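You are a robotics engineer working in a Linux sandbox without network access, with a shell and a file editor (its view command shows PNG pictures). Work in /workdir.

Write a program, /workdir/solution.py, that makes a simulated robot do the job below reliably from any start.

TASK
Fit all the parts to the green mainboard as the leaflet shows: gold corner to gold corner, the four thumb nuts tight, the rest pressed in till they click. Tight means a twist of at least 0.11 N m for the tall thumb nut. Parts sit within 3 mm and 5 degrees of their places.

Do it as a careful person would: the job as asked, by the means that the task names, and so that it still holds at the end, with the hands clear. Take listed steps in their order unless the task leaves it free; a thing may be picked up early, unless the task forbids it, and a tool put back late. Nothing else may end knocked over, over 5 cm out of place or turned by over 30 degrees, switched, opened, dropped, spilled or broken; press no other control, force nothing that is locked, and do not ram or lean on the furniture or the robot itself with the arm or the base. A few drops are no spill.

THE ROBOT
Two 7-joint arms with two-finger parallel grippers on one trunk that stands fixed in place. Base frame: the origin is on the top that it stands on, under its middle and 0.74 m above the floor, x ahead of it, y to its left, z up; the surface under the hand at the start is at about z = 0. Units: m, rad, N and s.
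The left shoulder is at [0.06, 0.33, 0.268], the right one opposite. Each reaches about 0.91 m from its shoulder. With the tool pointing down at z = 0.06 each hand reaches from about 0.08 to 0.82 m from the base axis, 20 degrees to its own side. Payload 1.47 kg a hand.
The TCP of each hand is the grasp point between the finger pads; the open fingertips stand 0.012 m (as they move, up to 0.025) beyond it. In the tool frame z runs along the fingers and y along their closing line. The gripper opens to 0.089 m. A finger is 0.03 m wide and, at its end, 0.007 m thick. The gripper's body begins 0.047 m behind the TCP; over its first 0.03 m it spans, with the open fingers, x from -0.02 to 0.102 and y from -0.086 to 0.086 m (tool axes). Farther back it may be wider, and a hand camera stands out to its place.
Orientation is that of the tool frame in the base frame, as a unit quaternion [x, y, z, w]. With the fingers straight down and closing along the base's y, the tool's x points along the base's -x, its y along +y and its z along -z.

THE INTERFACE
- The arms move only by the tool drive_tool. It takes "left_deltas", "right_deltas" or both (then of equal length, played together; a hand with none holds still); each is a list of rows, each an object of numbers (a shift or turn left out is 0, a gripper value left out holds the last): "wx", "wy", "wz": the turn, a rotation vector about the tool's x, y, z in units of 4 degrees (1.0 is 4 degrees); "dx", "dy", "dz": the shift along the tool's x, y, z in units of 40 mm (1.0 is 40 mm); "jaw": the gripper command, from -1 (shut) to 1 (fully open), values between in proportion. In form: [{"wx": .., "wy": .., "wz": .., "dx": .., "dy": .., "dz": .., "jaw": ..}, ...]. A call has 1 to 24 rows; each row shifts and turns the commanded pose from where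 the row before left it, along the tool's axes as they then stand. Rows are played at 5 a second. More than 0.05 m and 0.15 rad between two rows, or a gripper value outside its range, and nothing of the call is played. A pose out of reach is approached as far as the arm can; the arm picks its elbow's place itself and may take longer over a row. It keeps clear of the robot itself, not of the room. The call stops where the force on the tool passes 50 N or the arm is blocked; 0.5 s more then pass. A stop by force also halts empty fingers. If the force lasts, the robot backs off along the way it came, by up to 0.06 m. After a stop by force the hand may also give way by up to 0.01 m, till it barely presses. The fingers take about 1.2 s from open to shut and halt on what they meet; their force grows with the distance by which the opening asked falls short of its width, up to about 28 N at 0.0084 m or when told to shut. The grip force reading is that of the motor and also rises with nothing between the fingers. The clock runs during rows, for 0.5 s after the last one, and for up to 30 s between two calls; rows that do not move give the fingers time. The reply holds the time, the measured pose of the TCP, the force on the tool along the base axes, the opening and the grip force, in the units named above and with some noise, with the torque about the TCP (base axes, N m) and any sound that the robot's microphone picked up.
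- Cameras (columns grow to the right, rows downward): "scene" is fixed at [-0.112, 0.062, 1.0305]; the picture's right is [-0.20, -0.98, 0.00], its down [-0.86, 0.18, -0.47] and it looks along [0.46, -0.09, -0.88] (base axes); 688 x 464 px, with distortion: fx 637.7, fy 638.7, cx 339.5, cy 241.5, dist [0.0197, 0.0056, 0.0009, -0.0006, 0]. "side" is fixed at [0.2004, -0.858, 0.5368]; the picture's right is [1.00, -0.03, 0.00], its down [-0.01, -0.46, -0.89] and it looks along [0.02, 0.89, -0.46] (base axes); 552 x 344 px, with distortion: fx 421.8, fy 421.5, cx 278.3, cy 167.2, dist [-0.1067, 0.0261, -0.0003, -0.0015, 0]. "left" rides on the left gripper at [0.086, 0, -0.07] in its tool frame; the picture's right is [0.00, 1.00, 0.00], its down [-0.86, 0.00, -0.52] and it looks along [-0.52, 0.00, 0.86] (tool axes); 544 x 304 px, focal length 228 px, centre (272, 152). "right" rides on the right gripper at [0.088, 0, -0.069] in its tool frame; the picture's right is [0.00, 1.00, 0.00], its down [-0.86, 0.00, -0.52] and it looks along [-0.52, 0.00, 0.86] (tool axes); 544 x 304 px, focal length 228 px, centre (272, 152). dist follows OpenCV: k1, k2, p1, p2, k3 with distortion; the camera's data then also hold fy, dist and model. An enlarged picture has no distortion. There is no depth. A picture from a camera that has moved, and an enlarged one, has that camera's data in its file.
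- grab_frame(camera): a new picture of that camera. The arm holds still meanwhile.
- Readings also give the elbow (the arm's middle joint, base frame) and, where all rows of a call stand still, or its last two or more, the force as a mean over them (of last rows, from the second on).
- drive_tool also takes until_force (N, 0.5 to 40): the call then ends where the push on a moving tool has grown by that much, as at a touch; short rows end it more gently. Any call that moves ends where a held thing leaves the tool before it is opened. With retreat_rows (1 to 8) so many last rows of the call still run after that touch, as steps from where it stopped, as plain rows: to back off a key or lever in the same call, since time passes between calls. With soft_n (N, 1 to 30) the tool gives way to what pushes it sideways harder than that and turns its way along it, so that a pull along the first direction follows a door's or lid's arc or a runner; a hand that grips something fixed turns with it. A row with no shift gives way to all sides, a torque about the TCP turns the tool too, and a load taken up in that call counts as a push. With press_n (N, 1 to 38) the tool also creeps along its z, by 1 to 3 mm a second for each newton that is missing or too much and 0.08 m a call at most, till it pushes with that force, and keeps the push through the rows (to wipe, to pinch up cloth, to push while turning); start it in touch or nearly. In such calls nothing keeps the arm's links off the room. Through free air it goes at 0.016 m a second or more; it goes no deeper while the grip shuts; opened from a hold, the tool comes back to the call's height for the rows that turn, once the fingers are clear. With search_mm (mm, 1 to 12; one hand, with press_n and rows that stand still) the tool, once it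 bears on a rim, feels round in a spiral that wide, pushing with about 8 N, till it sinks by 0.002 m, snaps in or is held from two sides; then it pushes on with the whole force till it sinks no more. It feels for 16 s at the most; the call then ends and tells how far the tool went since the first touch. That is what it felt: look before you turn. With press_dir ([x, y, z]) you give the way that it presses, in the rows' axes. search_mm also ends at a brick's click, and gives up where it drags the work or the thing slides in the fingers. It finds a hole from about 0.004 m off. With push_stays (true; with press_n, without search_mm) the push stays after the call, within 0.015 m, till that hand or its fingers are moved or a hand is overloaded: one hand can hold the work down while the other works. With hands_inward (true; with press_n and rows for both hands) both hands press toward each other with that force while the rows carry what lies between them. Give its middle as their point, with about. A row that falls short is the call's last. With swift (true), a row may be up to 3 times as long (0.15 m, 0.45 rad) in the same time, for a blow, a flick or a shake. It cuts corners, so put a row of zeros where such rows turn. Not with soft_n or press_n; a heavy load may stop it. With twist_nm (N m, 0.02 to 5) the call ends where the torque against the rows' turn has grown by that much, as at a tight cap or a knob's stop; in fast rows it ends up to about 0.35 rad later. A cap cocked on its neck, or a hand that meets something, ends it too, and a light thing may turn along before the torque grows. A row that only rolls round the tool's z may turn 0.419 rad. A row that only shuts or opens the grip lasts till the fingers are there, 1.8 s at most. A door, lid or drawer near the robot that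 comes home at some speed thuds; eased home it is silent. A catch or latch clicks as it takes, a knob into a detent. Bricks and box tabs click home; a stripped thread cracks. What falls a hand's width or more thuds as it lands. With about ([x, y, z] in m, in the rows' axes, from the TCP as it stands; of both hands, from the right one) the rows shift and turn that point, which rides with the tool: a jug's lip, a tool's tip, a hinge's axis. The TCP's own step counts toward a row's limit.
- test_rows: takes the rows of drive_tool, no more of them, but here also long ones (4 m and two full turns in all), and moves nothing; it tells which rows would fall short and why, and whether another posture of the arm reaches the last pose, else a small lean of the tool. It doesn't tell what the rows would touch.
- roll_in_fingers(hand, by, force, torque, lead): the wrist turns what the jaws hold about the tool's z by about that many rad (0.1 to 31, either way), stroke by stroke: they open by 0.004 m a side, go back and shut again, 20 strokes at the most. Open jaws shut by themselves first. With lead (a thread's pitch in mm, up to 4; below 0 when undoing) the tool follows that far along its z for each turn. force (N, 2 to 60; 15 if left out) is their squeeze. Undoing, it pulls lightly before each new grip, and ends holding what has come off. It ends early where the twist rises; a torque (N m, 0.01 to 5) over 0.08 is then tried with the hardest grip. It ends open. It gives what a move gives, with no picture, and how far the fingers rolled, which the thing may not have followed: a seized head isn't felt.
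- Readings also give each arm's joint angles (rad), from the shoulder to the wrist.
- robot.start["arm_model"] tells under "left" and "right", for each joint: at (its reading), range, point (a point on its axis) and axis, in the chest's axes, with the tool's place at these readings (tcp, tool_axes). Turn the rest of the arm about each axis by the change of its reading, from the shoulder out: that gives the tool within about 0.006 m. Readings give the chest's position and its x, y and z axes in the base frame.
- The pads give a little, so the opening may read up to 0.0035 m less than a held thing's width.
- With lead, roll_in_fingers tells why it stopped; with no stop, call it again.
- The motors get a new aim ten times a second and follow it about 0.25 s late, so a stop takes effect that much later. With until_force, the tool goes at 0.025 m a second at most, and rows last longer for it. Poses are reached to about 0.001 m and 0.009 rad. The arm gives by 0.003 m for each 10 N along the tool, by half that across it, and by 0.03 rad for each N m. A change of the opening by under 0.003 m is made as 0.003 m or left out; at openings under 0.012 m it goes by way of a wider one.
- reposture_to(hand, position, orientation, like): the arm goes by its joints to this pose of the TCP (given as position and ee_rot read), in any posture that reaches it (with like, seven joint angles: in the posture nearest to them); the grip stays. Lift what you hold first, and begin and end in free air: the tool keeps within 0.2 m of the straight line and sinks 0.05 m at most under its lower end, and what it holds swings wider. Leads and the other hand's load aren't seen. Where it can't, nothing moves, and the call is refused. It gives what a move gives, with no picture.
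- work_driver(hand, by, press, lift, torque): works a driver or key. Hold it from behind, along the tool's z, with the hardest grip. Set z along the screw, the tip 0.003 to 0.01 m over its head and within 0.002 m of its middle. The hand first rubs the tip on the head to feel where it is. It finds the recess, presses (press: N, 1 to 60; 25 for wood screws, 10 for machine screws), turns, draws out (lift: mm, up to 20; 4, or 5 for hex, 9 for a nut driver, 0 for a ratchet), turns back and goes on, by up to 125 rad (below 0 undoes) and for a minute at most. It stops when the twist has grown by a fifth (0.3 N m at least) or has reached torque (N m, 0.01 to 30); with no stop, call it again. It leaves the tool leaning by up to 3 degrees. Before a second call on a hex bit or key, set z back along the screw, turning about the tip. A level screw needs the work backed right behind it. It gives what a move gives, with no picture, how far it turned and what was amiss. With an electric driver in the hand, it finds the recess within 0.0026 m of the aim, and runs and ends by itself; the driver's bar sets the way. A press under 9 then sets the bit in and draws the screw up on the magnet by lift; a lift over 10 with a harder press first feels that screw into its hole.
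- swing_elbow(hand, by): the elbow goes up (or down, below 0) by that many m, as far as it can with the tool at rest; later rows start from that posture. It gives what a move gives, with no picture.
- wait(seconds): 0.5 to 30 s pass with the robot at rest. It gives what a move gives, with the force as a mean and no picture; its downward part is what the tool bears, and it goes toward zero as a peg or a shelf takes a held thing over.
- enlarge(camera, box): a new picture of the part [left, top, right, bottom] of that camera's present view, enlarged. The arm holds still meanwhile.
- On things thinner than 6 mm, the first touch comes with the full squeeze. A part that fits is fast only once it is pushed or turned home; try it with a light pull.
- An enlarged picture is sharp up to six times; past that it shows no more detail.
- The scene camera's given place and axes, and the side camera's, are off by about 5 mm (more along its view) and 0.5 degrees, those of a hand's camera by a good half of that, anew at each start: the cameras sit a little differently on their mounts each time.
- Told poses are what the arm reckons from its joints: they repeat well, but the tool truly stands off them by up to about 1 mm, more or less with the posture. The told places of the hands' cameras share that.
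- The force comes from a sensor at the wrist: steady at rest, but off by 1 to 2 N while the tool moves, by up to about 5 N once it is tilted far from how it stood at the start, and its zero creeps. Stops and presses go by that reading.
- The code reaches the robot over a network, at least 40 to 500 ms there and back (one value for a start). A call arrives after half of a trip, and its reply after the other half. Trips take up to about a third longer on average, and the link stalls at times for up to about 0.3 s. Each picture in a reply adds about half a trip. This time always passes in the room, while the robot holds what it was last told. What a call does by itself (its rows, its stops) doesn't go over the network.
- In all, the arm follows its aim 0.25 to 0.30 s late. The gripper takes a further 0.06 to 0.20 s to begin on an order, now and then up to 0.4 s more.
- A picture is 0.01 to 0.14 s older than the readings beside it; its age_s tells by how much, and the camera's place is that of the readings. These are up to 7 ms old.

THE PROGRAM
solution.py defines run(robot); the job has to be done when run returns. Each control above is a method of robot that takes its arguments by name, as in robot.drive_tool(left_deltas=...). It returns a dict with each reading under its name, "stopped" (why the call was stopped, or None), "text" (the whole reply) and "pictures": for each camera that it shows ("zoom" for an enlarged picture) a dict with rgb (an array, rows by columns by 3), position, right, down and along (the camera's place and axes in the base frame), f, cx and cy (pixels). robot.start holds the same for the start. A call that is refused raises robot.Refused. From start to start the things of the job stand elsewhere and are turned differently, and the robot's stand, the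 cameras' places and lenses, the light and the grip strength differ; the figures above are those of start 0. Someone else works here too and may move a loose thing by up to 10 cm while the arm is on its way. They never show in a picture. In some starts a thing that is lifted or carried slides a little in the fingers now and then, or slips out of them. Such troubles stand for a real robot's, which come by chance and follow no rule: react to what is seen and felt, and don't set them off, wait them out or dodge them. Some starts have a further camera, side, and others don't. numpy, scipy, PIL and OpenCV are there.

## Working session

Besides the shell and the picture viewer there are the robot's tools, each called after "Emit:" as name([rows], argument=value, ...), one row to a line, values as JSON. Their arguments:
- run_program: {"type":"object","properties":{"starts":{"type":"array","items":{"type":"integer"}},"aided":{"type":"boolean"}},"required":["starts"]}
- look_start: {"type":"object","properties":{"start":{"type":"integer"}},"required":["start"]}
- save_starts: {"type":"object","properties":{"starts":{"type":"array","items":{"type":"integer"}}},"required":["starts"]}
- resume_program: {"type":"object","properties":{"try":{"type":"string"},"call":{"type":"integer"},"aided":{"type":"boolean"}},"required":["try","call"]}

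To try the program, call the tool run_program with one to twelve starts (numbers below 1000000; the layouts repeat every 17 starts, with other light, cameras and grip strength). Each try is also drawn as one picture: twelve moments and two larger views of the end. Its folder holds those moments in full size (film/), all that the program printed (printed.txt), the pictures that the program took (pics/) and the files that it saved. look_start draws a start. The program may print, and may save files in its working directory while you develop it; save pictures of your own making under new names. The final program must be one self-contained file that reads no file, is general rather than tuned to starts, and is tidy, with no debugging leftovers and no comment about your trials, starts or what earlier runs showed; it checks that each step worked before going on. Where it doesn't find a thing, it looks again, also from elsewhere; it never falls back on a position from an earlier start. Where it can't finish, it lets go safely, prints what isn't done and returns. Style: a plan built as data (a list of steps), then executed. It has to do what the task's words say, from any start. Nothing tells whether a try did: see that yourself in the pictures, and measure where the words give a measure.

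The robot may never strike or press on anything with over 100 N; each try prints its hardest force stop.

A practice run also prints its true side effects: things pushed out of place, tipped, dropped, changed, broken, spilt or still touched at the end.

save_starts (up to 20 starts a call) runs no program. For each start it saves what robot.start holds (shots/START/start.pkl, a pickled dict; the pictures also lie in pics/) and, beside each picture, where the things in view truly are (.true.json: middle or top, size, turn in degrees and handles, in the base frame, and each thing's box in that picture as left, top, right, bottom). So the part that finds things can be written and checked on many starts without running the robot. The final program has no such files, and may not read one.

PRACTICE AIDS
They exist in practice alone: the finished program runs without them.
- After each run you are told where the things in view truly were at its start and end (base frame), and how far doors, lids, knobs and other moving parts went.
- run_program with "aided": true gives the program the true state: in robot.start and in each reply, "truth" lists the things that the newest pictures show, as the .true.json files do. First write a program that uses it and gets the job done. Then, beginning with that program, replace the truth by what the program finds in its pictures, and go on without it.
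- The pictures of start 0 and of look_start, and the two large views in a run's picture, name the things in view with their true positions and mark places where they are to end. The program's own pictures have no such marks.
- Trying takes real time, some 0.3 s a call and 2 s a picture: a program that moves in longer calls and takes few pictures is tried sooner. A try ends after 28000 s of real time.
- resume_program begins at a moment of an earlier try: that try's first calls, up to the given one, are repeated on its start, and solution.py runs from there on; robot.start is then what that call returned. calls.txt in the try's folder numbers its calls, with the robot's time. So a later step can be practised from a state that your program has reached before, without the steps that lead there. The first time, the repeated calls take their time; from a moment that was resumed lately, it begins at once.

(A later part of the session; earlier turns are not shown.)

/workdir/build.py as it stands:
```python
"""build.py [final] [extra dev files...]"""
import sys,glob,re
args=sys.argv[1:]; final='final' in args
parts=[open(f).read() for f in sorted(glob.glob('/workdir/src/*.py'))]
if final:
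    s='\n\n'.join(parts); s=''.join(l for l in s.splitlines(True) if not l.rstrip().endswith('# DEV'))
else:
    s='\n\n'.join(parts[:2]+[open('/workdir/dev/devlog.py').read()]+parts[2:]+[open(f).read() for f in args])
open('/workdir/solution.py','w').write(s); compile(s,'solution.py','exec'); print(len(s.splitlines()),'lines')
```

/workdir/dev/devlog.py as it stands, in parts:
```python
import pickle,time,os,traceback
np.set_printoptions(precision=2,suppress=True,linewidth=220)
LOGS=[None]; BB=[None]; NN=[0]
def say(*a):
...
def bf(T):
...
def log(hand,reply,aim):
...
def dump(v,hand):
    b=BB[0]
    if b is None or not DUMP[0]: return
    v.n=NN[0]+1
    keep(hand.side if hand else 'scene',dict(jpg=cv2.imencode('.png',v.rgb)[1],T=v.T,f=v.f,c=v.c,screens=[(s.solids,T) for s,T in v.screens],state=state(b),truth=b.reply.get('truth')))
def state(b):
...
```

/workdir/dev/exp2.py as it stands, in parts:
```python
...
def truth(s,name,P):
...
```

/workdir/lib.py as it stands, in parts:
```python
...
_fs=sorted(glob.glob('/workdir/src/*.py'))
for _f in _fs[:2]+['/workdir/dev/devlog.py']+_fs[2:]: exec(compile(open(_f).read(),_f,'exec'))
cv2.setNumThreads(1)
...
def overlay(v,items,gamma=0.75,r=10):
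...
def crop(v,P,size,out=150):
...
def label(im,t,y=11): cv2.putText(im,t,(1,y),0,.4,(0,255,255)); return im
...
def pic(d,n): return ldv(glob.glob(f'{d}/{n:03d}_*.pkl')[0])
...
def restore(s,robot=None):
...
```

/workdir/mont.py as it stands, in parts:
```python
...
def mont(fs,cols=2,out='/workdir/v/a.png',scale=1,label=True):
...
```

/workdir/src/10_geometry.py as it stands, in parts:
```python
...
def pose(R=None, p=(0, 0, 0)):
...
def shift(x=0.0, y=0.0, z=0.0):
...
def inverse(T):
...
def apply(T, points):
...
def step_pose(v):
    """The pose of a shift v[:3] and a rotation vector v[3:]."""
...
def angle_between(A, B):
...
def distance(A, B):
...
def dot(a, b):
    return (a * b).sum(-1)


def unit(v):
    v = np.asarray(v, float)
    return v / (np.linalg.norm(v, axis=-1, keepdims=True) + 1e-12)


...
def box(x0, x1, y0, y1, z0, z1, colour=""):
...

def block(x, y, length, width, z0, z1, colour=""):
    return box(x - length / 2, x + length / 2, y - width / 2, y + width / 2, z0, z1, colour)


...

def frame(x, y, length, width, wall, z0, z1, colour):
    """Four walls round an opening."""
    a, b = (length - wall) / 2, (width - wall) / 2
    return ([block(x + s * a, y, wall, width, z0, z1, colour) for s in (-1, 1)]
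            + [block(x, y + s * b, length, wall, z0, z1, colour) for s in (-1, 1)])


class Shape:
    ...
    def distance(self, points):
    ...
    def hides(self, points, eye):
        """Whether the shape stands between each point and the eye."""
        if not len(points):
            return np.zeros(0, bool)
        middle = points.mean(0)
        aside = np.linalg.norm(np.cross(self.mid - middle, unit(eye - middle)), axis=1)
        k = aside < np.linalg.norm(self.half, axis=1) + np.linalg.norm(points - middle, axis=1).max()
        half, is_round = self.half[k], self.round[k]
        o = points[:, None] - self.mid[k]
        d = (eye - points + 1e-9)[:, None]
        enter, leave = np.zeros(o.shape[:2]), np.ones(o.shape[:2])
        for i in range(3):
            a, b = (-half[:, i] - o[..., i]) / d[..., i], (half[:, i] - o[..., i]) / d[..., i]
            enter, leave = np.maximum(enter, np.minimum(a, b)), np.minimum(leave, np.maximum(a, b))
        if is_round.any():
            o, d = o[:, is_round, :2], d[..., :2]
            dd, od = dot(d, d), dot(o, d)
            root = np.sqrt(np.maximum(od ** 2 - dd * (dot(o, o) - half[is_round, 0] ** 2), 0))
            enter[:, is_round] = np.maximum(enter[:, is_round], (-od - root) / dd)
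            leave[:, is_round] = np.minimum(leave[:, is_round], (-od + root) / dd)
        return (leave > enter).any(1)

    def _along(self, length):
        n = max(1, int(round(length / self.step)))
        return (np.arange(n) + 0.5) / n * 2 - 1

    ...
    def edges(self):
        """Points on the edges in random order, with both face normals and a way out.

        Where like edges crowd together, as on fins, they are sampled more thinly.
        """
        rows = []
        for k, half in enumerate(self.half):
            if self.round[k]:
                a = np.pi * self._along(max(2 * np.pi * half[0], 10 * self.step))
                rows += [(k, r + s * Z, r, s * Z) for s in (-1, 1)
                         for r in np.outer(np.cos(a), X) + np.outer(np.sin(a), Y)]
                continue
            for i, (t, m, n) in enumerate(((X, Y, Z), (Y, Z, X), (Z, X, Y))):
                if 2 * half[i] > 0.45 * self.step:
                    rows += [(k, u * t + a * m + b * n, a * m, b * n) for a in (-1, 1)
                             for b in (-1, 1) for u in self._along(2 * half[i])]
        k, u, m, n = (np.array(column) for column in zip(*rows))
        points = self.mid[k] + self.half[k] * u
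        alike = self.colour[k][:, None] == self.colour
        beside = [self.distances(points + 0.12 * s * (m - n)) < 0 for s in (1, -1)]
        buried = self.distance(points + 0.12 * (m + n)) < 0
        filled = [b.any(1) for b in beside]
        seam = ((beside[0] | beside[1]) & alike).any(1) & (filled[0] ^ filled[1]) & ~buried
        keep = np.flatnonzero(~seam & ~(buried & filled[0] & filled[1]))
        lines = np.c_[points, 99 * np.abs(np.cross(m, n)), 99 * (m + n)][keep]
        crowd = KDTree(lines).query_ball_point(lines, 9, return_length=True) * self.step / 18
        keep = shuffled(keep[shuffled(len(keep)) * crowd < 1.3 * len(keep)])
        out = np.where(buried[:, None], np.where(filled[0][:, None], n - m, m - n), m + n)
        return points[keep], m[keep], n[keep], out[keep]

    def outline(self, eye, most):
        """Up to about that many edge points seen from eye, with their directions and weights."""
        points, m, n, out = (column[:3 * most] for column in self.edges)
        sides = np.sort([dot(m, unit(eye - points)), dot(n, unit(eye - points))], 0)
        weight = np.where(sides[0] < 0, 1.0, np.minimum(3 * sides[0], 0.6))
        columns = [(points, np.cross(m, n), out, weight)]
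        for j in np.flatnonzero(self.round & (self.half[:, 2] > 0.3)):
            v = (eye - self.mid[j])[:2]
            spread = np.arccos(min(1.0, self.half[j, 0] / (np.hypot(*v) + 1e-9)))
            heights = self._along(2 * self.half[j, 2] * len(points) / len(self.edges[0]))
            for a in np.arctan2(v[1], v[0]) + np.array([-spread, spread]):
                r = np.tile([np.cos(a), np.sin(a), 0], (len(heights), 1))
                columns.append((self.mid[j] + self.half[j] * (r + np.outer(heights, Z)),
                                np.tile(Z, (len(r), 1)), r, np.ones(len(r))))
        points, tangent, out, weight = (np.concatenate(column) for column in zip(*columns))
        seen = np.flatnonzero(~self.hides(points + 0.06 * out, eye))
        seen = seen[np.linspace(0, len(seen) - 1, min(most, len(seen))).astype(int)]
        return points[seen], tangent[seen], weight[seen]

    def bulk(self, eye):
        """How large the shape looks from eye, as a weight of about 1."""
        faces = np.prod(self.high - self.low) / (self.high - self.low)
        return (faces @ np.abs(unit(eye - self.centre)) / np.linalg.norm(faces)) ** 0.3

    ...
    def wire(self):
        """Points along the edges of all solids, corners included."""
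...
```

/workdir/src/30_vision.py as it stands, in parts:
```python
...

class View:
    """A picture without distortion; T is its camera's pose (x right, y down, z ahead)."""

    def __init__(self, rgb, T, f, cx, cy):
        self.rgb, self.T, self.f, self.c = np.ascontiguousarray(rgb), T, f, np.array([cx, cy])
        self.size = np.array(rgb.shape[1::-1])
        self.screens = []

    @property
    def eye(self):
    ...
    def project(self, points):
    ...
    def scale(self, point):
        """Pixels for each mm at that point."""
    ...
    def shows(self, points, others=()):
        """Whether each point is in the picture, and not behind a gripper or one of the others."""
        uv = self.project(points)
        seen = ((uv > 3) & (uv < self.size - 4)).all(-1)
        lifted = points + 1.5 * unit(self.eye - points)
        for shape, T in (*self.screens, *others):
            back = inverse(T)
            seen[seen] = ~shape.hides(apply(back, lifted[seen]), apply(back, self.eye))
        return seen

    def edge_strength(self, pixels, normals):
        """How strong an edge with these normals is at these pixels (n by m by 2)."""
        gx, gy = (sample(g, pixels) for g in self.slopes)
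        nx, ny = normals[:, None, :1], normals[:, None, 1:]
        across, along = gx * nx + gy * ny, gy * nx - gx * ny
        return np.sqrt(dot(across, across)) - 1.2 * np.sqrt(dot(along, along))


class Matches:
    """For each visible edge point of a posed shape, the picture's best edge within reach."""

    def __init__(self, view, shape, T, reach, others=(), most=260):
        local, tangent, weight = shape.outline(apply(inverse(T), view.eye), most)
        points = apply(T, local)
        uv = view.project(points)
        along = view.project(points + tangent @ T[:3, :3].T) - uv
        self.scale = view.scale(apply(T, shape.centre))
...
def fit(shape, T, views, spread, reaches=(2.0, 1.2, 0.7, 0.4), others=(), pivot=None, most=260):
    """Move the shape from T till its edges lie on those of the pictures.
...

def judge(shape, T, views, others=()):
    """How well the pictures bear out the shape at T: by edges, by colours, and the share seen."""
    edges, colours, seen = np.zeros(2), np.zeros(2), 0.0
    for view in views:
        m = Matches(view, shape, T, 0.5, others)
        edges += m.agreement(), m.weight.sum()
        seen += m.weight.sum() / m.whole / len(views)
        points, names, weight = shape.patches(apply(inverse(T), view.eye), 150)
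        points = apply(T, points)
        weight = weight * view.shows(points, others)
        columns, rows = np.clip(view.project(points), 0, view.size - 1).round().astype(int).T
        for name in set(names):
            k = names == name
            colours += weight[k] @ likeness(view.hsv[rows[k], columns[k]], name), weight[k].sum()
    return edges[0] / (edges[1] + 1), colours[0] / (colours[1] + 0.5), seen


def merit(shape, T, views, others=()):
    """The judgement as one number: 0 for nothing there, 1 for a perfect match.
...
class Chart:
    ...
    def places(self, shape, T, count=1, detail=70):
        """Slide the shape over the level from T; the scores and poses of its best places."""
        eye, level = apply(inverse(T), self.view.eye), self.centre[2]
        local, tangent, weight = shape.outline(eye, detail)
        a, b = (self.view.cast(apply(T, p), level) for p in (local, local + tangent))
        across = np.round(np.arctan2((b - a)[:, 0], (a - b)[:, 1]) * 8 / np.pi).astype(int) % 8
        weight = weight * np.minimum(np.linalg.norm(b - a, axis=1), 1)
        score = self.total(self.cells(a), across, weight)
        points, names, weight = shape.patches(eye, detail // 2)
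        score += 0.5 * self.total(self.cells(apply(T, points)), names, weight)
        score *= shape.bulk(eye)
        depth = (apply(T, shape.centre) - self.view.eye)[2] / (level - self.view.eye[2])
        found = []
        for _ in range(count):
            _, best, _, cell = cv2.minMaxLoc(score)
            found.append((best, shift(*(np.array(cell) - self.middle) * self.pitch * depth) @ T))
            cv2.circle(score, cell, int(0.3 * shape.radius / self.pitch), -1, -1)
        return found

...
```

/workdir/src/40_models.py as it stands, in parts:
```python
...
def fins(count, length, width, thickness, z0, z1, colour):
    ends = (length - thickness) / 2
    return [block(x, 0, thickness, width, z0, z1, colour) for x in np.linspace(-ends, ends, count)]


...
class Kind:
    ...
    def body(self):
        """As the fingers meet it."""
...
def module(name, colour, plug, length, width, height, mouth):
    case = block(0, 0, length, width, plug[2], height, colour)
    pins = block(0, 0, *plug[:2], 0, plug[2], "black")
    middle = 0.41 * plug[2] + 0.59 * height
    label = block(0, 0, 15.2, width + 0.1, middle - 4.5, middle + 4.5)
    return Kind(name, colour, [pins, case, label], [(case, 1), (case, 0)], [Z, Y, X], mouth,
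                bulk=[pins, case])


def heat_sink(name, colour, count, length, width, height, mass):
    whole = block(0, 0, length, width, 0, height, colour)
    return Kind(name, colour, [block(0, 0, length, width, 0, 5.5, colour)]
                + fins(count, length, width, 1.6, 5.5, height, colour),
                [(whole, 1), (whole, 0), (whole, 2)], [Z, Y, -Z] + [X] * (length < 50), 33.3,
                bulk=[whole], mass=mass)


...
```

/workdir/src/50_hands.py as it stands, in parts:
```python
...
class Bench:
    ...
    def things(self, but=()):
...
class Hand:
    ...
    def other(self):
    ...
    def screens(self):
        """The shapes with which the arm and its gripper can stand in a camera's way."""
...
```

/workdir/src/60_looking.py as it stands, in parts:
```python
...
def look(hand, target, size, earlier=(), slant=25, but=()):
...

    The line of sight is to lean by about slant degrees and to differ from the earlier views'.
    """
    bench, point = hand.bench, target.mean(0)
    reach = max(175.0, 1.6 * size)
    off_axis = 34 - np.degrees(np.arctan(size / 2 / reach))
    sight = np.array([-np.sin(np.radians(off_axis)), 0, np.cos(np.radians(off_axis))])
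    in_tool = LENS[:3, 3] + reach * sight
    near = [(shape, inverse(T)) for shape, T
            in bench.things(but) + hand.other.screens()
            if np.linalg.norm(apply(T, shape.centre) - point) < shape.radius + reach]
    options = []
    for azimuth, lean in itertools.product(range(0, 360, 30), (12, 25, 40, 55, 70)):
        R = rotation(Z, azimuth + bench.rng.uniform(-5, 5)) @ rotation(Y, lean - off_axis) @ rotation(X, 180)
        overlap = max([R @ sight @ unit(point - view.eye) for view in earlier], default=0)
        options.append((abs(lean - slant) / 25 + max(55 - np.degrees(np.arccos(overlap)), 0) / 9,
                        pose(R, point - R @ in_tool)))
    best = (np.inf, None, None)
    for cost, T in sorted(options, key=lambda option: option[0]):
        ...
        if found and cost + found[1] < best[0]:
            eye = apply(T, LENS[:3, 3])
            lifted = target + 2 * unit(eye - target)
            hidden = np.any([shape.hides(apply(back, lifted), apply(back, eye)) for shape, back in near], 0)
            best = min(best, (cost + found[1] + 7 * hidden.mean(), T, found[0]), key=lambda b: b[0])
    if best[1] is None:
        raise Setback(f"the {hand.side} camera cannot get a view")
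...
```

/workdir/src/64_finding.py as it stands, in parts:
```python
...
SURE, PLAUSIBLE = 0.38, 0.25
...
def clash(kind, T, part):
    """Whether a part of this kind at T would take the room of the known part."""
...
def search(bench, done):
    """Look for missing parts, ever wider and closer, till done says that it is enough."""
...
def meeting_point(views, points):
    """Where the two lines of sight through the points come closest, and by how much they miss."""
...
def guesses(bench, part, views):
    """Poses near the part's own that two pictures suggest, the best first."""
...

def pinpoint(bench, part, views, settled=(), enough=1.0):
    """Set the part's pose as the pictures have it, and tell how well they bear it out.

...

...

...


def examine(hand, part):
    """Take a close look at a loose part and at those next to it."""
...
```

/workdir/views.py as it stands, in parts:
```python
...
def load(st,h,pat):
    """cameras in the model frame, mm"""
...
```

View /workdir/v/a.png

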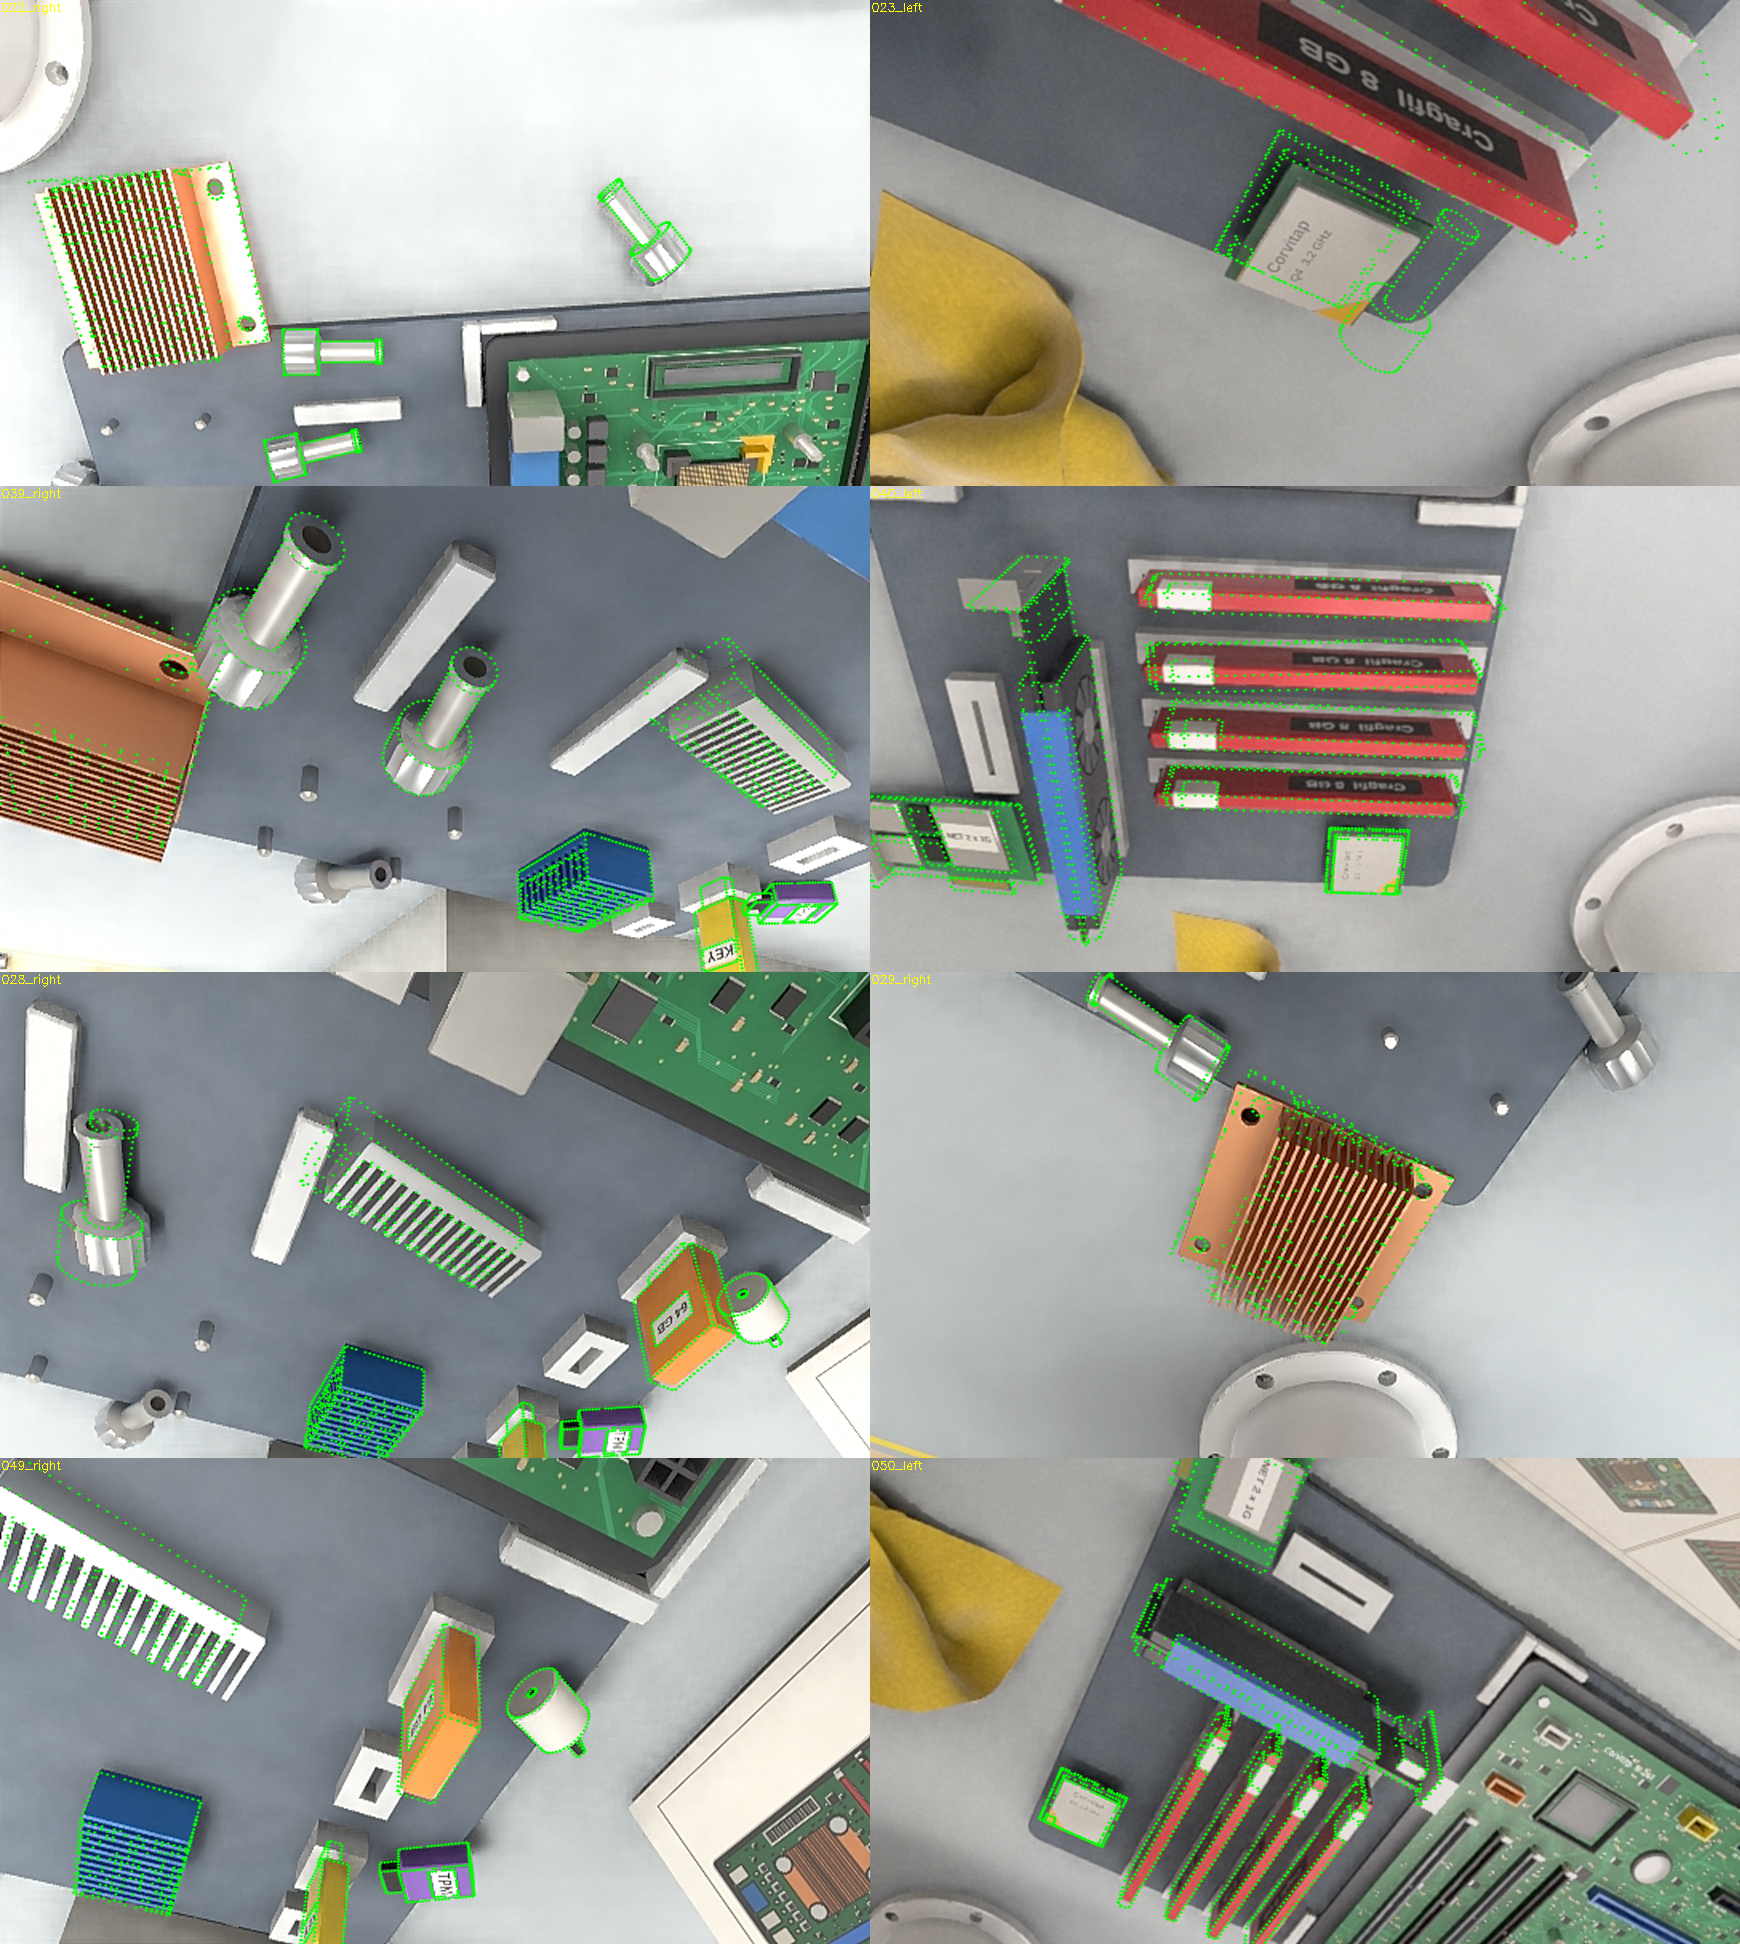

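```bash
cd /workdir && cat > t_ep.py <<'E'
exec(open('lib.py').read())
import re
def cases(d):
    out=[]
    for l in open(d+'/log.txt'):
        m=re.search(r'EXAMINE (.*) (\d+) (\d+)$',l)
        if m:
            n=int(m[3]); fs=[glob.glob(f'{d}/{n+k:03d}_*.pkl') for k in (1,2)]
            if all(fs) and 'end' not in fs[1][0]: out.append((d,m[1],int(m[2]),n))
    return out
if __name__=='__main__':
  for d,name,i,n in cases(sys.argv[1]):
    vs=[pic(d,n+1),pic(d,n+2)]; s=pickle.load(open(glob.glob(f'{d}/{n+3:03d}_*.pkl')[0],'rb')); b=restore(s.get('state',s)); p=b.parts[i]
    if p.kind.name!=name: continue
    sh=p.kind.shape; Ts=[fit(sh,p.pose,[v],(2,2,2,2,2,2),(1,.6,.4),b.things([p]),most=500) for v in vs]
    pt,miss=meeting_point(vs,[apply(T,sh.centre) for T in Ts])
    print(name,f'miss {miss:.2f}',np.array(judge(sh,p.pose,vs,b.things([p]))),[np.array(judge(sh,T,[v],b.things([p]))) for T,v in zip(Ts,vs)],f'{angle_between(*Ts):.1f}',[round(v.scale(pt),1) for v in vs])
E
python3 t_ep.py runs/013_start34; python3 - <<'E'
s=open('/workdir/dev/devlog.py').read()
s=s.replace("cv2.imencode('.png',v.rgb)[1]","cv2.imencode('.png',v.rgb,[cv2.IMWRITE_PNG_COMPRESSION,1])[1]")
s=s.replace("import pickle,time,os,traceback","import pickle,time,os,traceback\ncv2.setNumThreads(1)")
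open('/workdir/dev/devlog.py','w').write(s)
E
du -sh runs/013_start34/pics; ls runs/013_start34/pics | head -5; nproc; env | grep -i thread
```

```text
processor miss 0.16 [0.62 0.82 0.89] [array([0.66, 0.83, 0.82]), array([0.63, 0.79, 0.95])] 1.0 [np.float64(2.6), np.float64(2.5)]
blue heat sink miss 0.46 [0.67 0.75 1.  ] [array([0.72, 0.49, 0.99]), array([0.7 , 0.95, 1.  ])] 3.6 [np.float64(2.5), np.float64(2.4)]
narrow heat sink miss 1.13 [0.62 1.   0.83] [array([0.6 , 0.99, 1.  ]), array([0.72, 0.99, 0.96])] 2.7 [np.float64(2.2), np.float64(2.3)]
copper heat sink miss 0.12 [0.65 0.99 0.9 ] [array([0.67, 0.98, 0.81]), array([0.65, 0.97, 0.97])] 0.5 [np.float64(1.6), np.float64(1.6)]
thumb nut miss 0.37 [0.55 0.99 1.  ] [array([0.54, 0.99, 1.  ]), array([0.61, 0.99, 1.  ])] 1.7 [np.float64(2.5), np.float64(2.5)]
thumb nut miss 0.04 [0.37 0.93 0.74] [array([0.56, 0.92, 0.76]), array([0.2 , 0.94, 0.71])] 0.7 [np.float64(2.5), np.float64(2.8)]
thumb nut miss 0.24 [0.61 0.98 1.  ] [array([0.73, 1.  , 0.99]), array([0.51, 0.97, 1.  ])] 3.0 [np.float64(2.5), np.float64(2.6)]
thumb nut miss 0.61 [0.59 0.96 1.  ] [array([0.72, 0.99, 0.97]), array([0.58, 0.94, 1.  ])] 1.6 [np.float64(2.5), np.float64(2.5)]
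memory stick miss 0.04 [0.85 0.66 0.87] [array([0.89, 0.72, 0.79]), array([0.81, 0.58, 0.94])] 1.1 [np.float64(1.5), np.float64(1.5)]
security module miss 0.66 [0.59 0.69 1.  ] [array([0.65, 0.4 , 0.93]), array([0.71, 0.87, 0.98])] 2.6 [np.float64(2.8), np.float64(2.8)]
licence key miss 0.02 [0.72 0.77 0.88] [array([0.71, 0.78, 0.72]), array([0.8 , 0.78, 0.91])] 1.5 [np.float64(2.5), np.float64(2.5)]
beeper miss 0.02 [0.74 0.87 1.  ] [array([0.74, 0.79, 1.  ]), array([0.81, 0.93, 1.  ])] 3.9 [np.float64(3.0), np.float64(3.0)]
boot module miss 0.50 [0.74 0.85 0.99] [array([0.77, 0.97, 0.99]), array([0.83, 0.77, 0.81])] 1.4 [np.float64(2.6), np.float64(2.6)]
graphics card miss 0.00 [0.51 0.72 0.99] [array([0.49, 0.57, 1.  ]), array([0.55, 0.91, 0.98])] 1.1 [np.float64(1.3), np.float64(1.3)]
network card miss 0.11 [0.7  0.84 1.  ] [array([0.73, 0.8 , 1.  ]), array([0.68, 0.91, 1.  ])] 1.5 [np.float64(1.7), np.float64(1.8)]
18M	runs/013_start34/pics
000_left.json
000_left.png
000_right.json
000_right.png
000_scene.json
2
```

```bash
cd /workdir && python3 - <<'E'
s=open('src/10_geometry.py').read()
s=s.replace('''        half, is_round = self.half[k], self.round[k]
''','''        if not k.any():
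            return np.zeros(len(points), bool)
        half, is_round = self.half[k], self.round[k]
''')
s=s.replace('''        aside = np.linalg.norm(np.cross(self.mid - middle, unit(eye - middle)), axis=1)
        k = aside < np.linalg.norm(self.half, axis=1) + np.linalg.norm(points - middle, axis=1).max()
''','''        sight, towards = eye - middle, self.mid - middle
        aside = towards - np.clip(towards @ sight / (sight @ sight), 0, 1)[:, None] * sight
        k = length(aside) < length(self.half) + length(points - middle).max()
''')
s=s.replace('''def unit(v):
    v = np.asarray(v, float)
    return v / (np.linalg.norm(v, axis=-1, keepdims=True) + 1e-12)
''','''def length(v):
    return np.sqrt(dot(v, v))


def unit(v):
    v = np.asarray(v, float)
    return v / (length(v)[..., None] + 1e-12)
''')
s=s.replace("    return (a * b).sum(-1)","    return np.einsum(\"...i,...i\", a, b)")
s=s.replace("def block(x, y, length, width, z0, z1, colour=\"\"):\n    return box(x - length / 2, x + length / 2, y - width / 2, y + width / 2, z0, z1, colour)","def block(x, y, wide, deep, z0, z1, colour=\"\"):\n    return box(x - wide / 2, x + wide / 2, y - deep / 2, y + deep / 2, z0, z1, colour)")
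s=s.replace('''def frame(x, y, length, width, wall, z0, z1, colour):
    """Four walls round an opening."""
    a, b = (length - wall) / 2, (width - wall) / 2
    return ([block(x + s * a, y, wall, width, z0, z1, colour) for s in (-1, 1)]
            + [block(x, y + s * b, length, wall, z0, z1, colour) for s in (-1, 1)])''','''def frame(x, y, wide, deep, wall, z0, z1, colour):
    """Four walls round an opening."""
    a, b = (wide - wall) / 2, (deep - wall) / 2
    return ([block(x + s * a, y, wall, deep, z0, z1, colour) for s in (-1, 1)]
            + [block(x, y + s * b, wide, wall, z0, z1, colour) for s in (-1, 1)])''')
s=s.replace('''    def _along(self, length):
        n = max(1, int(round(length / self.step)))''','''    def _along(self, extent):
        n = max(1, int(round(extent / self.step)))''')
s=s.replace("return points[keep], m[keep], n[keep], out[keep]","return points[keep], np.cross(m, n)[keep], out[keep], m[keep], n[keep]")
a=s.index("    def outline("); b=s.index("    def bulk(")
s=s[:a]+'''    def outline(self, eye, most):
        """About that many edge points seen from eye, with their directions and weights."""
        points, tangent, out, m, n = (column[:2 * most] for column in self.edges)
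        sight = unit(eye - points)
        facing = np.minimum(dot(m, sight), dot(n, sight))
        columns = [(points, tangent, out, np.where(facing < 0, 1.0, np.minimum(3 * facing, 0.6)))]
        for j in np.flatnonzero(self.round & (self.half[:, 2] > 0.3)):
            v = (eye - self.mid[j])[:2]
            spread = np.arccos(min(1.0, self.half[j, 0] / (np.hypot(*v) + 1e-9)))
            heights = self._along(2 * self.half[j, 2] * len(points) / len(self.edges[0]))
            a = np.repeat(np.arctan2(v[1], v[0]) + np.array([-spread, spread]), len(heights))
            r = np.stack([np.cos(a), np.sin(a), 0 * a], 1)
            up = np.outer(np.r_[heights, heights], Z)
            columns.append((self.mid[j] + self.half[j] * (r + up), 0 * r + Z, r, np.ones(len(r))))
        points, tangent, out, weight = (np.concatenate(column) for column in zip(*columns))
        seen = ~self.hides(points + 0.06 * out, eye)
        return points[seen], tangent[seen], weight[seen]

'''+s[b:]
open('src/10_geometry.py','w').write(s)

s=open('src/30_vision.py').read()
a=s.index("class Matches:"); b=s.index("def judge(")
s=s[:a]+'''class Tracing:
    """The edges of a shape that a picture should show, and where it does show edges."""

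    def __init__(self, view, shape, T, others, most):
        local, tangent, weight = shape.outline(apply(inverse(T), view.eye), most)
        points = apply(T, local)
        self.view, self.scale = view, view.scale(apply(T, shape.centre))
        along = view.project(apply(T, local + tangent)) - view.project(points)
        weight = weight * np.minimum(length(along) / self.scale, 1)
        keep = view.shows(points, others) & (weight > 0.1)
        self.local, self.tangent, self.weight = local[keep], tangent[keep], weight[keep]
        self.whole = weight.sum() + 1e-9

    def match(self, T, reach):
        """For each point the best edge within reach: its offset, quality and plane of sight."""
        view, sigma = self.view, max(reach * self.scale, 1.5)
        if not len(self.local):
            return np.zeros(0), np.zeros(0), np.zeros((0, 3))
        uv = view.project(apply(T, self.local))
        along = unit(view.project(apply(T, self.local + self.tangent)) - uv)
        normal = along[:, ::-1] * [-1, 1]
        stride = max(1.0, sigma / 6)
        n = int(np.ceil(2.2 * sigma / stride))
        steps = np.arange(-n, n + 1) * stride
        line = uv[:, None] + steps[:, None] * normal[:, None]
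        g = sum(view.edge_strength(line + s * along[:, None], normal) for s in (-1.5, 1.5)) / 2
        inner = g[:, 1:-1]
        peak = (inner >= g[:, :-2]) & (inner > g[:, 2:]) & (inner > 0.7)
        worth = peak * np.sqrt(np.clip(inner, 0, 30)) * np.exp(-0.5 * (steps[1:-1] / sigma) ** 2)
        rows, best = np.arange(len(g)), worth.argmax(1) + 1
        a, b, c = g[rows, best - 1], g[rows, best], g[rows, best + 1]
        between = np.clip(0.5 * (a - c) / np.minimum(a - 2 * b + c, -1e-6), -0.5, 0.5)
        offset = steps[best] + stride * between
        quality = peak[rows, best - 1] * np.clip((b - 0.4) / 2.0, 0, 1)
        planes = unit(np.c_[view.f * normal, dot(view.c - uv, normal) - offset])
        return offset, quality, planes @ view.T[:3, :3].T

    def agreement(self, T):
        """The weighted number of points that lie on an edge."""
        offset, quality, _ = self.match(T, 0.5)
        near = np.exp(-0.5 * (offset / max(0.5 * self.scale, 1.1)) ** 2)
        return (self.weight * quality * near).sum()


def fit(shape, T, views, spread, reaches=(2.0, 1.2, 0.7, 0.4), others=(), pivot=None, most=260):
    """Move the shape from T till its edges lie on those of the pictures.

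    Spread is how far it is likely to be off, in mm and degrees, along the pivot's axes.
    """
    pivot = pose(None, apply(T, shape.centre)) if pivot is None else pivot
    from_pivot, axes = inverse(pivot) @ T, pivot[:3, :3]
    stiffness = 1 / (np.asarray(spread) * np.repeat([1, np.pi / 180], 3)) ** 2
    v, traced = np.zeros(6), np.full(6, np.inf)
    for reach in reaches:
        if np.abs((v - traced) * np.repeat([1, 50], 3)).max() > 3:
            tracings, traced = [Tracing(view, shape, T, others, most) for view in views], v
        matches = [tracing.match(T, reach) for tracing in tracings]
        for _ in range(2):
            H, g = np.diag(stiffness), stiffness * v
            for t, (_, quality, planes) in zip(tracings, matches):
                points = apply(T, t.local)
                miss = dot(points - t.view.eye, planes)
                J = np.c_[planes @ axes, np.cross(points - apply(pivot, v[:3]), planes) @ axes]
                noise = max(0.2, 0.5 / t.scale)
                w = 40 * t.weight * quality / t.whole / noise ** 2 / (1 + (2 * miss / reach) ** 2)
                H, g = H + (J.T * w) @ J, g + (J.T * w) @ miss
            v = v - np.linalg.solve(H, g)
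            T = pivot @ step_pose(v) @ from_pivot
    return T


'''+s[b:]
s=s.replace('''        m = Matches(view, shape, T, 0.5, others)
        edges += m.agreement(), m.weight.sum()
        seen += m.weight.sum() / m.whole / len(views)
''','''        tracing = Tracing(view, shape, T, others, 300)
        edges += tracing.agreement(T), tracing.weight.sum()
        seen += tracing.weight.sum() / tracing.whole / len(views)
''')
s=s.replace('''        lifted = points + 1.5 * unit(self.eye - points)
        for shape, T in (*self.screens, *others):
            back = inverse(T)
            seen[seen] = ~shape.hides(apply(back, lifted[seen]), apply(back, self.eye))
        return seen
''','''        if seen.any():
            lifted = (points + 1.5 * unit(self.eye - points))[seen]
            seen[seen] = ~hidden(lifted, self.eye, (*self.screens, *others))
        return seen
''')
s=s.replace('''class View:''','''def hidden(points, eye, things):
    """Whether any of the posed shapes stands between each point and the eye."""
    result, middle = np.zeros(len(points), bool), points.mean(0)
    if things:
        sight = eye - middle
        towards = np.array([T[:3, :3] @ shape.centre + T[:3, 3] for shape, T in things]) - middle
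        aside = towards - np.clip(towards @ sight / (sight @ sight), 0, 1)[:, None] * sight
        for (shape, T), room in zip(things, length(aside) - length(points - middle).max()):
            if room < shape.radius:
                result |= shape.hides((points - T[:3, 3]) @ T[:3, :3], (eye - T[:3, 3]) @ T[:3, :3])
    return result


class View:''')
s=s.replace('''        return np.sqrt(dot(across, across)) - 1.2 * np.sqrt(dot(along, along))''','''        return length(across) - 1.2 * length(along)''')
s=s.replace("np.minimum(np.linalg.norm(b - a, axis=1), 1)","np.minimum(length(b - a), 1)")
s=s.replace("nx, ny = normals[:, None, :1], normals[:, None, 1:]","nx, ny = normals.astype(np.float32).T[:, :, None, None]")
open('src/30_vision.py','w').write(s)

s=open('src/40_models.py').read()
s=s.replace("length, width","wide, deep").replace("(length - thickness)","(wide - thickness)").replace("thickness, width","thickness, deep").replace("width + 0.1","deep + 0.1").replace("length < 50","wide < 50")
open('src/40_models.py','w').write(s)

s=open('src/60_looking.py').read()
a=s.index("    near = [(shape"); b=s.index("    options = []")
s=s[:a]+"    things = bench.things(but) + hand.other.screens()\n"+s[b:]
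a=s.index("            lifted = target"); b=s.index("    if best[1] is None")
s=s[:a]+'''            unseen = hidden(target + 2 * unit(eye - target), eye, things).mean()
            best = min(best, (cost + found[1] + 7 * unseen, T, found[0]), key=lambda b: b[0])
'''+s[b:]
open('src/60_looking.py','w').write(s)

s=open('src/64_finding.py').read()
a=s.index("def pinpoint("); b=s.index("def examine(")
s=s[:a]+'''def polish(shape, T, views, others, rng, jolt=(2.2, 2.2, 2.2, 0.07, 0.07, 0.07), patience=14):
    """Jolt a fitted pose out of false rests, such as one fin further on; its merit and pose."""
    best, left = (merit(shape, T, views, others), T), patience
    spread = np.asarray(jolt) * np.repeat([1, 180 / np.pi], 3) + 0.01
    while left:
        v = rng.normal(size=6) * jolt * (rng.random(6) < 0.4) * 1.5
        pivot = best[1] @ shift(*shape.centre)
        T = fit(shape, pivot @ step_pose(v) @ shift(*-shape.centre), views, spread, (1.5, 0.8, 0.5),
                others, most=120)
        back = apply(T, shape.wire[::9]) - apply(best[1], shape.wire[::9])
        score = merit(shape, T, views, others) if np.abs(back).max() > 0.5 else 0
        left = patience if score > best[0] + 0.01 else left - 1
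        best = max(best, (score, T), key=lambda item: item[0])
    return best


def pinpoint(bench, part, views, settled=(), enough=1.0):
    """Set the part's pose as the pictures have it, and tell how well they bear it out.

    It cannot be where a settled part is. A first fit that is good enough ends the search.
    """
    kind, others = part.kind, bench.things([part])

    def rated(T):
        barred = any(clash(kind, T, p) for p in settled) or apply(T, kind.body.wire)[:, 2].min() < -4
        moved = length(apply(T, kind.shape.centre) - part.centre)
        return 0.0 if barred else merit(kind.shape, T, views, others) * min(1.0, 1.1 - moved / 100), T

    def tried(T):
        return rated(fit(kind.shape, T, views, (3, 3, 3, 10, 10, 10), (2.5, 2, 1.3, 0.8, 0.5), others, most=120))

    results = [tried(part.pose)]
    if results[0][0] < enough:
        starts = []
        for T in guesses(bench, part, views)[:150]:
            if len(starts) < 14 and not any(clash(kind, T, p) for p in settled) and all(
                    angle_between(T, S) > 14 or distance(T, S) > 8 for S in starts):
                starts.append(T)
        results = sorted(results + [tried(T) for T in starts], key=lambda result: -result[0])
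    results += [rated(polish(kind.shape, results[0][1], views, others, bench.rng)[1])]
    score, T = max(results, key=lambda result: result[0])
    say('PIN', kind.name, np.array([r[0] for r in results[:6]]), f'-> {score:.2f}', bf(T))  # DEV
    if score > PLAUSIBLE:
        part.pose = fit(kind.shape, T, views, (1, 1, 1, 4, 4, 4), (0.6, 0.4, 0.35), others, most=400)
    return score


'''+s[b:]
open('src/64_finding.py','w').write(s)
E
cat > t_pin.py <<'E'
exec(open('t_ep.py').read().split("if __name__")[0])
def one(c):
    d,name,i,n=c; vs=[pic(d,n+2),pic(d,n+1)]; b=restore(vs[1].d['state']); p=b.parts[i]; t=time.time()
    global say
    msg=[]; say=lambda *a: msg.append(' '.join(map(str,a[2:])))
    m=pinpoint(b,p,vs); t=time.time()-t; st=int(d.split('start')[1])
    tr=[x for x in truth.things(st%17) if x['name']==TN.get(name,name)]; e=''; dd=0
    if tr:
        x=min(tr,key=lambda x:length(1000*np.array(x['centre'])-p.centre)); dd=1000*np.array(x['centre'])-p.centre
        e=f"d{dd.round(1)} tilt {np.degrees(np.arccos(abs(p.pose[2,2]))):.0f}/{x['tilt']}"
    ims=[label(label(overlay(crop(v,p.centre,2.3*p.kind.shape.radius,156),[(p.kind.shape,p.pose,(0,255,0) if m>SURE else (0,0,255),250)],r=7),f'{m:.2f}'),f'{st%17} {n} d{np.linalg.norm(dd):.1f}',150) for v in vs]
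    return f'{st%17:2} {n} {name[:8]:8} {t:.1f}s {msg[0].split(" r[")[0]} {e}',ims,m,float(np.linalg.norm(dd)),name
if __name__=='__main__':
    from multiprocessing import Pool
    cs=[c for d in sorted(glob.glob(sys.argv[1])) for c in cases(d) if len(sys.argv)<3 or c[1].startswith(tuple(sys.argv[2:]))]
    R=Pool(2).map(one,cs,1); pickle.dump(R,open('v/pin.pkl','wb'))
    if len(R)<40:
        for r in R: print(r[0])
    mont([i for r in R[:72] for i in r[1]],12)
E
python3 t_pin.py runs/013_start34
```

```text
 0 22 processo 1.0s [0.54 0.52 0.52 0.52 0.51 0.36] -> 0.54 [-290.2  -79.    21.2] d[ 1.1 -0.   0.2] tilt 2/0
 0 24 blue hea 1.2s [0.62 0.56 0.48 0.48 0.42 0.4 ] -> 0.65 [273.8  25.1   9.5] d[0.5 0.6 1. ] tilt 1/0
 0 26 narrow h 1.0s [0.6  0.5  0.48 0.44 0.44 0.43] -> 0.79 [173.7  15.5  15.9] d[ 1.1  0.4 -0.4] tilt 88/90
 0 28 copper h 1.3s [0.62 0.59 0.54 0.27 0.24 0.  ] -> 0.76 [ 272.8 -154.6    1.4] d[1.4 0.1 1. ] tilt 8/8
 0 30 thumb nu 0.9s [0.55 0.55 0.52 0.35 0.31 0.29] -> 0.55 [  78.6 -173.7    5.9] d[ 1.6 -0.1  0.6] tilt 83/81
 0 32 thumb nu 0.9s [0.24 0.2  0.19 0.18 0.17 0.16] -> 0.24 [-300.4 -100.8   27.8] d[ -54.3 -347.   -16.2] tilt 79/81
 0 35 thumb nu 1.0s [0.61 0.6  0.59 0.58 0.56 0.45] -> 0.66 [ 177.7 -115.3   20.2] d[ 0.7 -0.2 -0.1] tilt 90/90
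 0 37 thumb nu 0.9s [0.56 0.55 0.55 0.55 0.42 0.35] -> 0.56 [192.1 -73.3  19.9] d[ 1.5 -0.3  0.5] tilt 89/90
 0 39 memory s 1.5s [0.57 0.5  0.37 0.31 0.28 0.27] -> 0.57 [-218.6  -47.6   11.8] d[1.4 0.4 0.4] tilt 0/0
 0 41 security 1.2s [0.52 0.49 0.49 0.46 0.41 0.38] -> 0.52 [263.  104.5  15.7] d[ 1.   0.7 -0.1] tilt 88/90
 0 43 licence  1.2s [0.52 0.52 0.52 0.5  0.45 0.37] -> 0.52 [261.8  84.9  11.7] 
 0 45 beeper   2.3s [0.67 0.67 0.67 0.66 0.62 0.59] -> 0.67 [179.5 130.2  18.5] 
 0 47 boot mod 1.2s [0.52 0.52 0.38 0.37 0.36 0.33] -> 0.55 [173.1  85.5  10.9] d[ 0.8 -0.   0.3] tilt 1/0
 0 49 graphics 1.5s [0.36 0.35 0.35 0.19 0.17 0.16] -> 0.36 [-243.4   55.5   11.5] d[-1.1  0.8  0.6] tilt 5/0
 0 52 network  1.3s [0.63 0.63 0.48 0.47 0.35 0.3 ] -> 0.63 [-318.3  117.9   16.8] d[0.9 0.3 1. ] tilt 89/91
```

View /workdir/v/a.png

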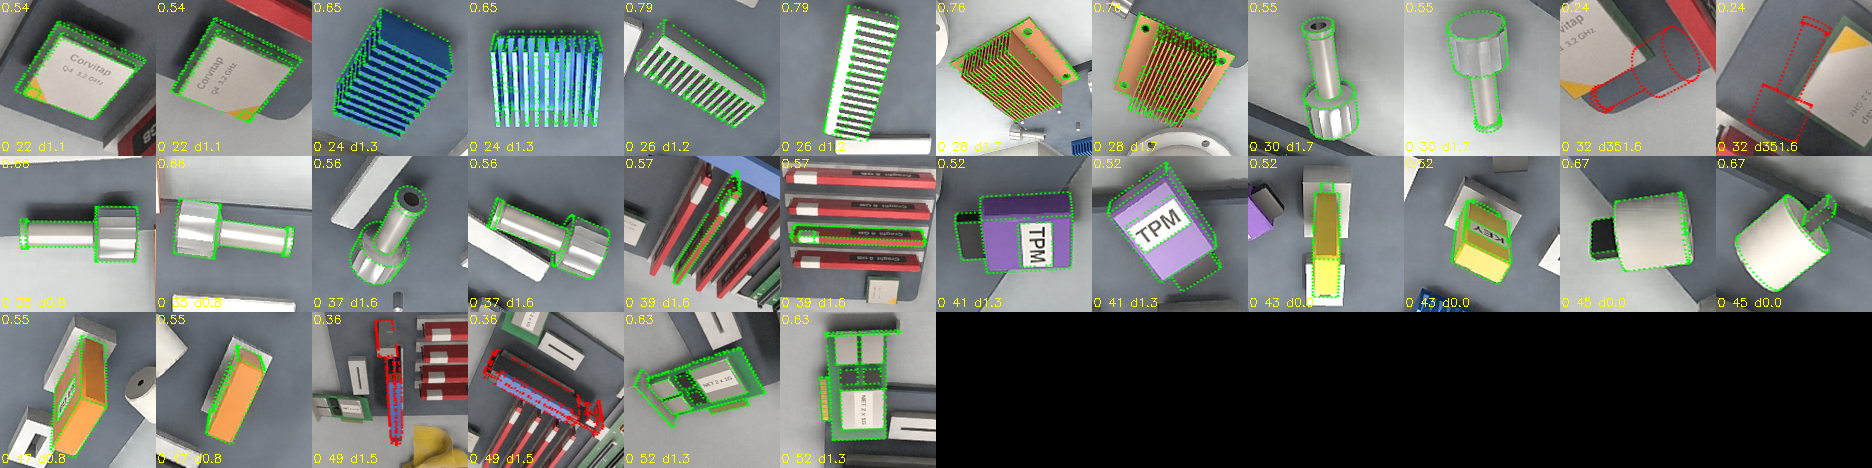

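```bash
cd /workdir
python3 build.py dev/cap2.py
```

```text
1599 lines
```

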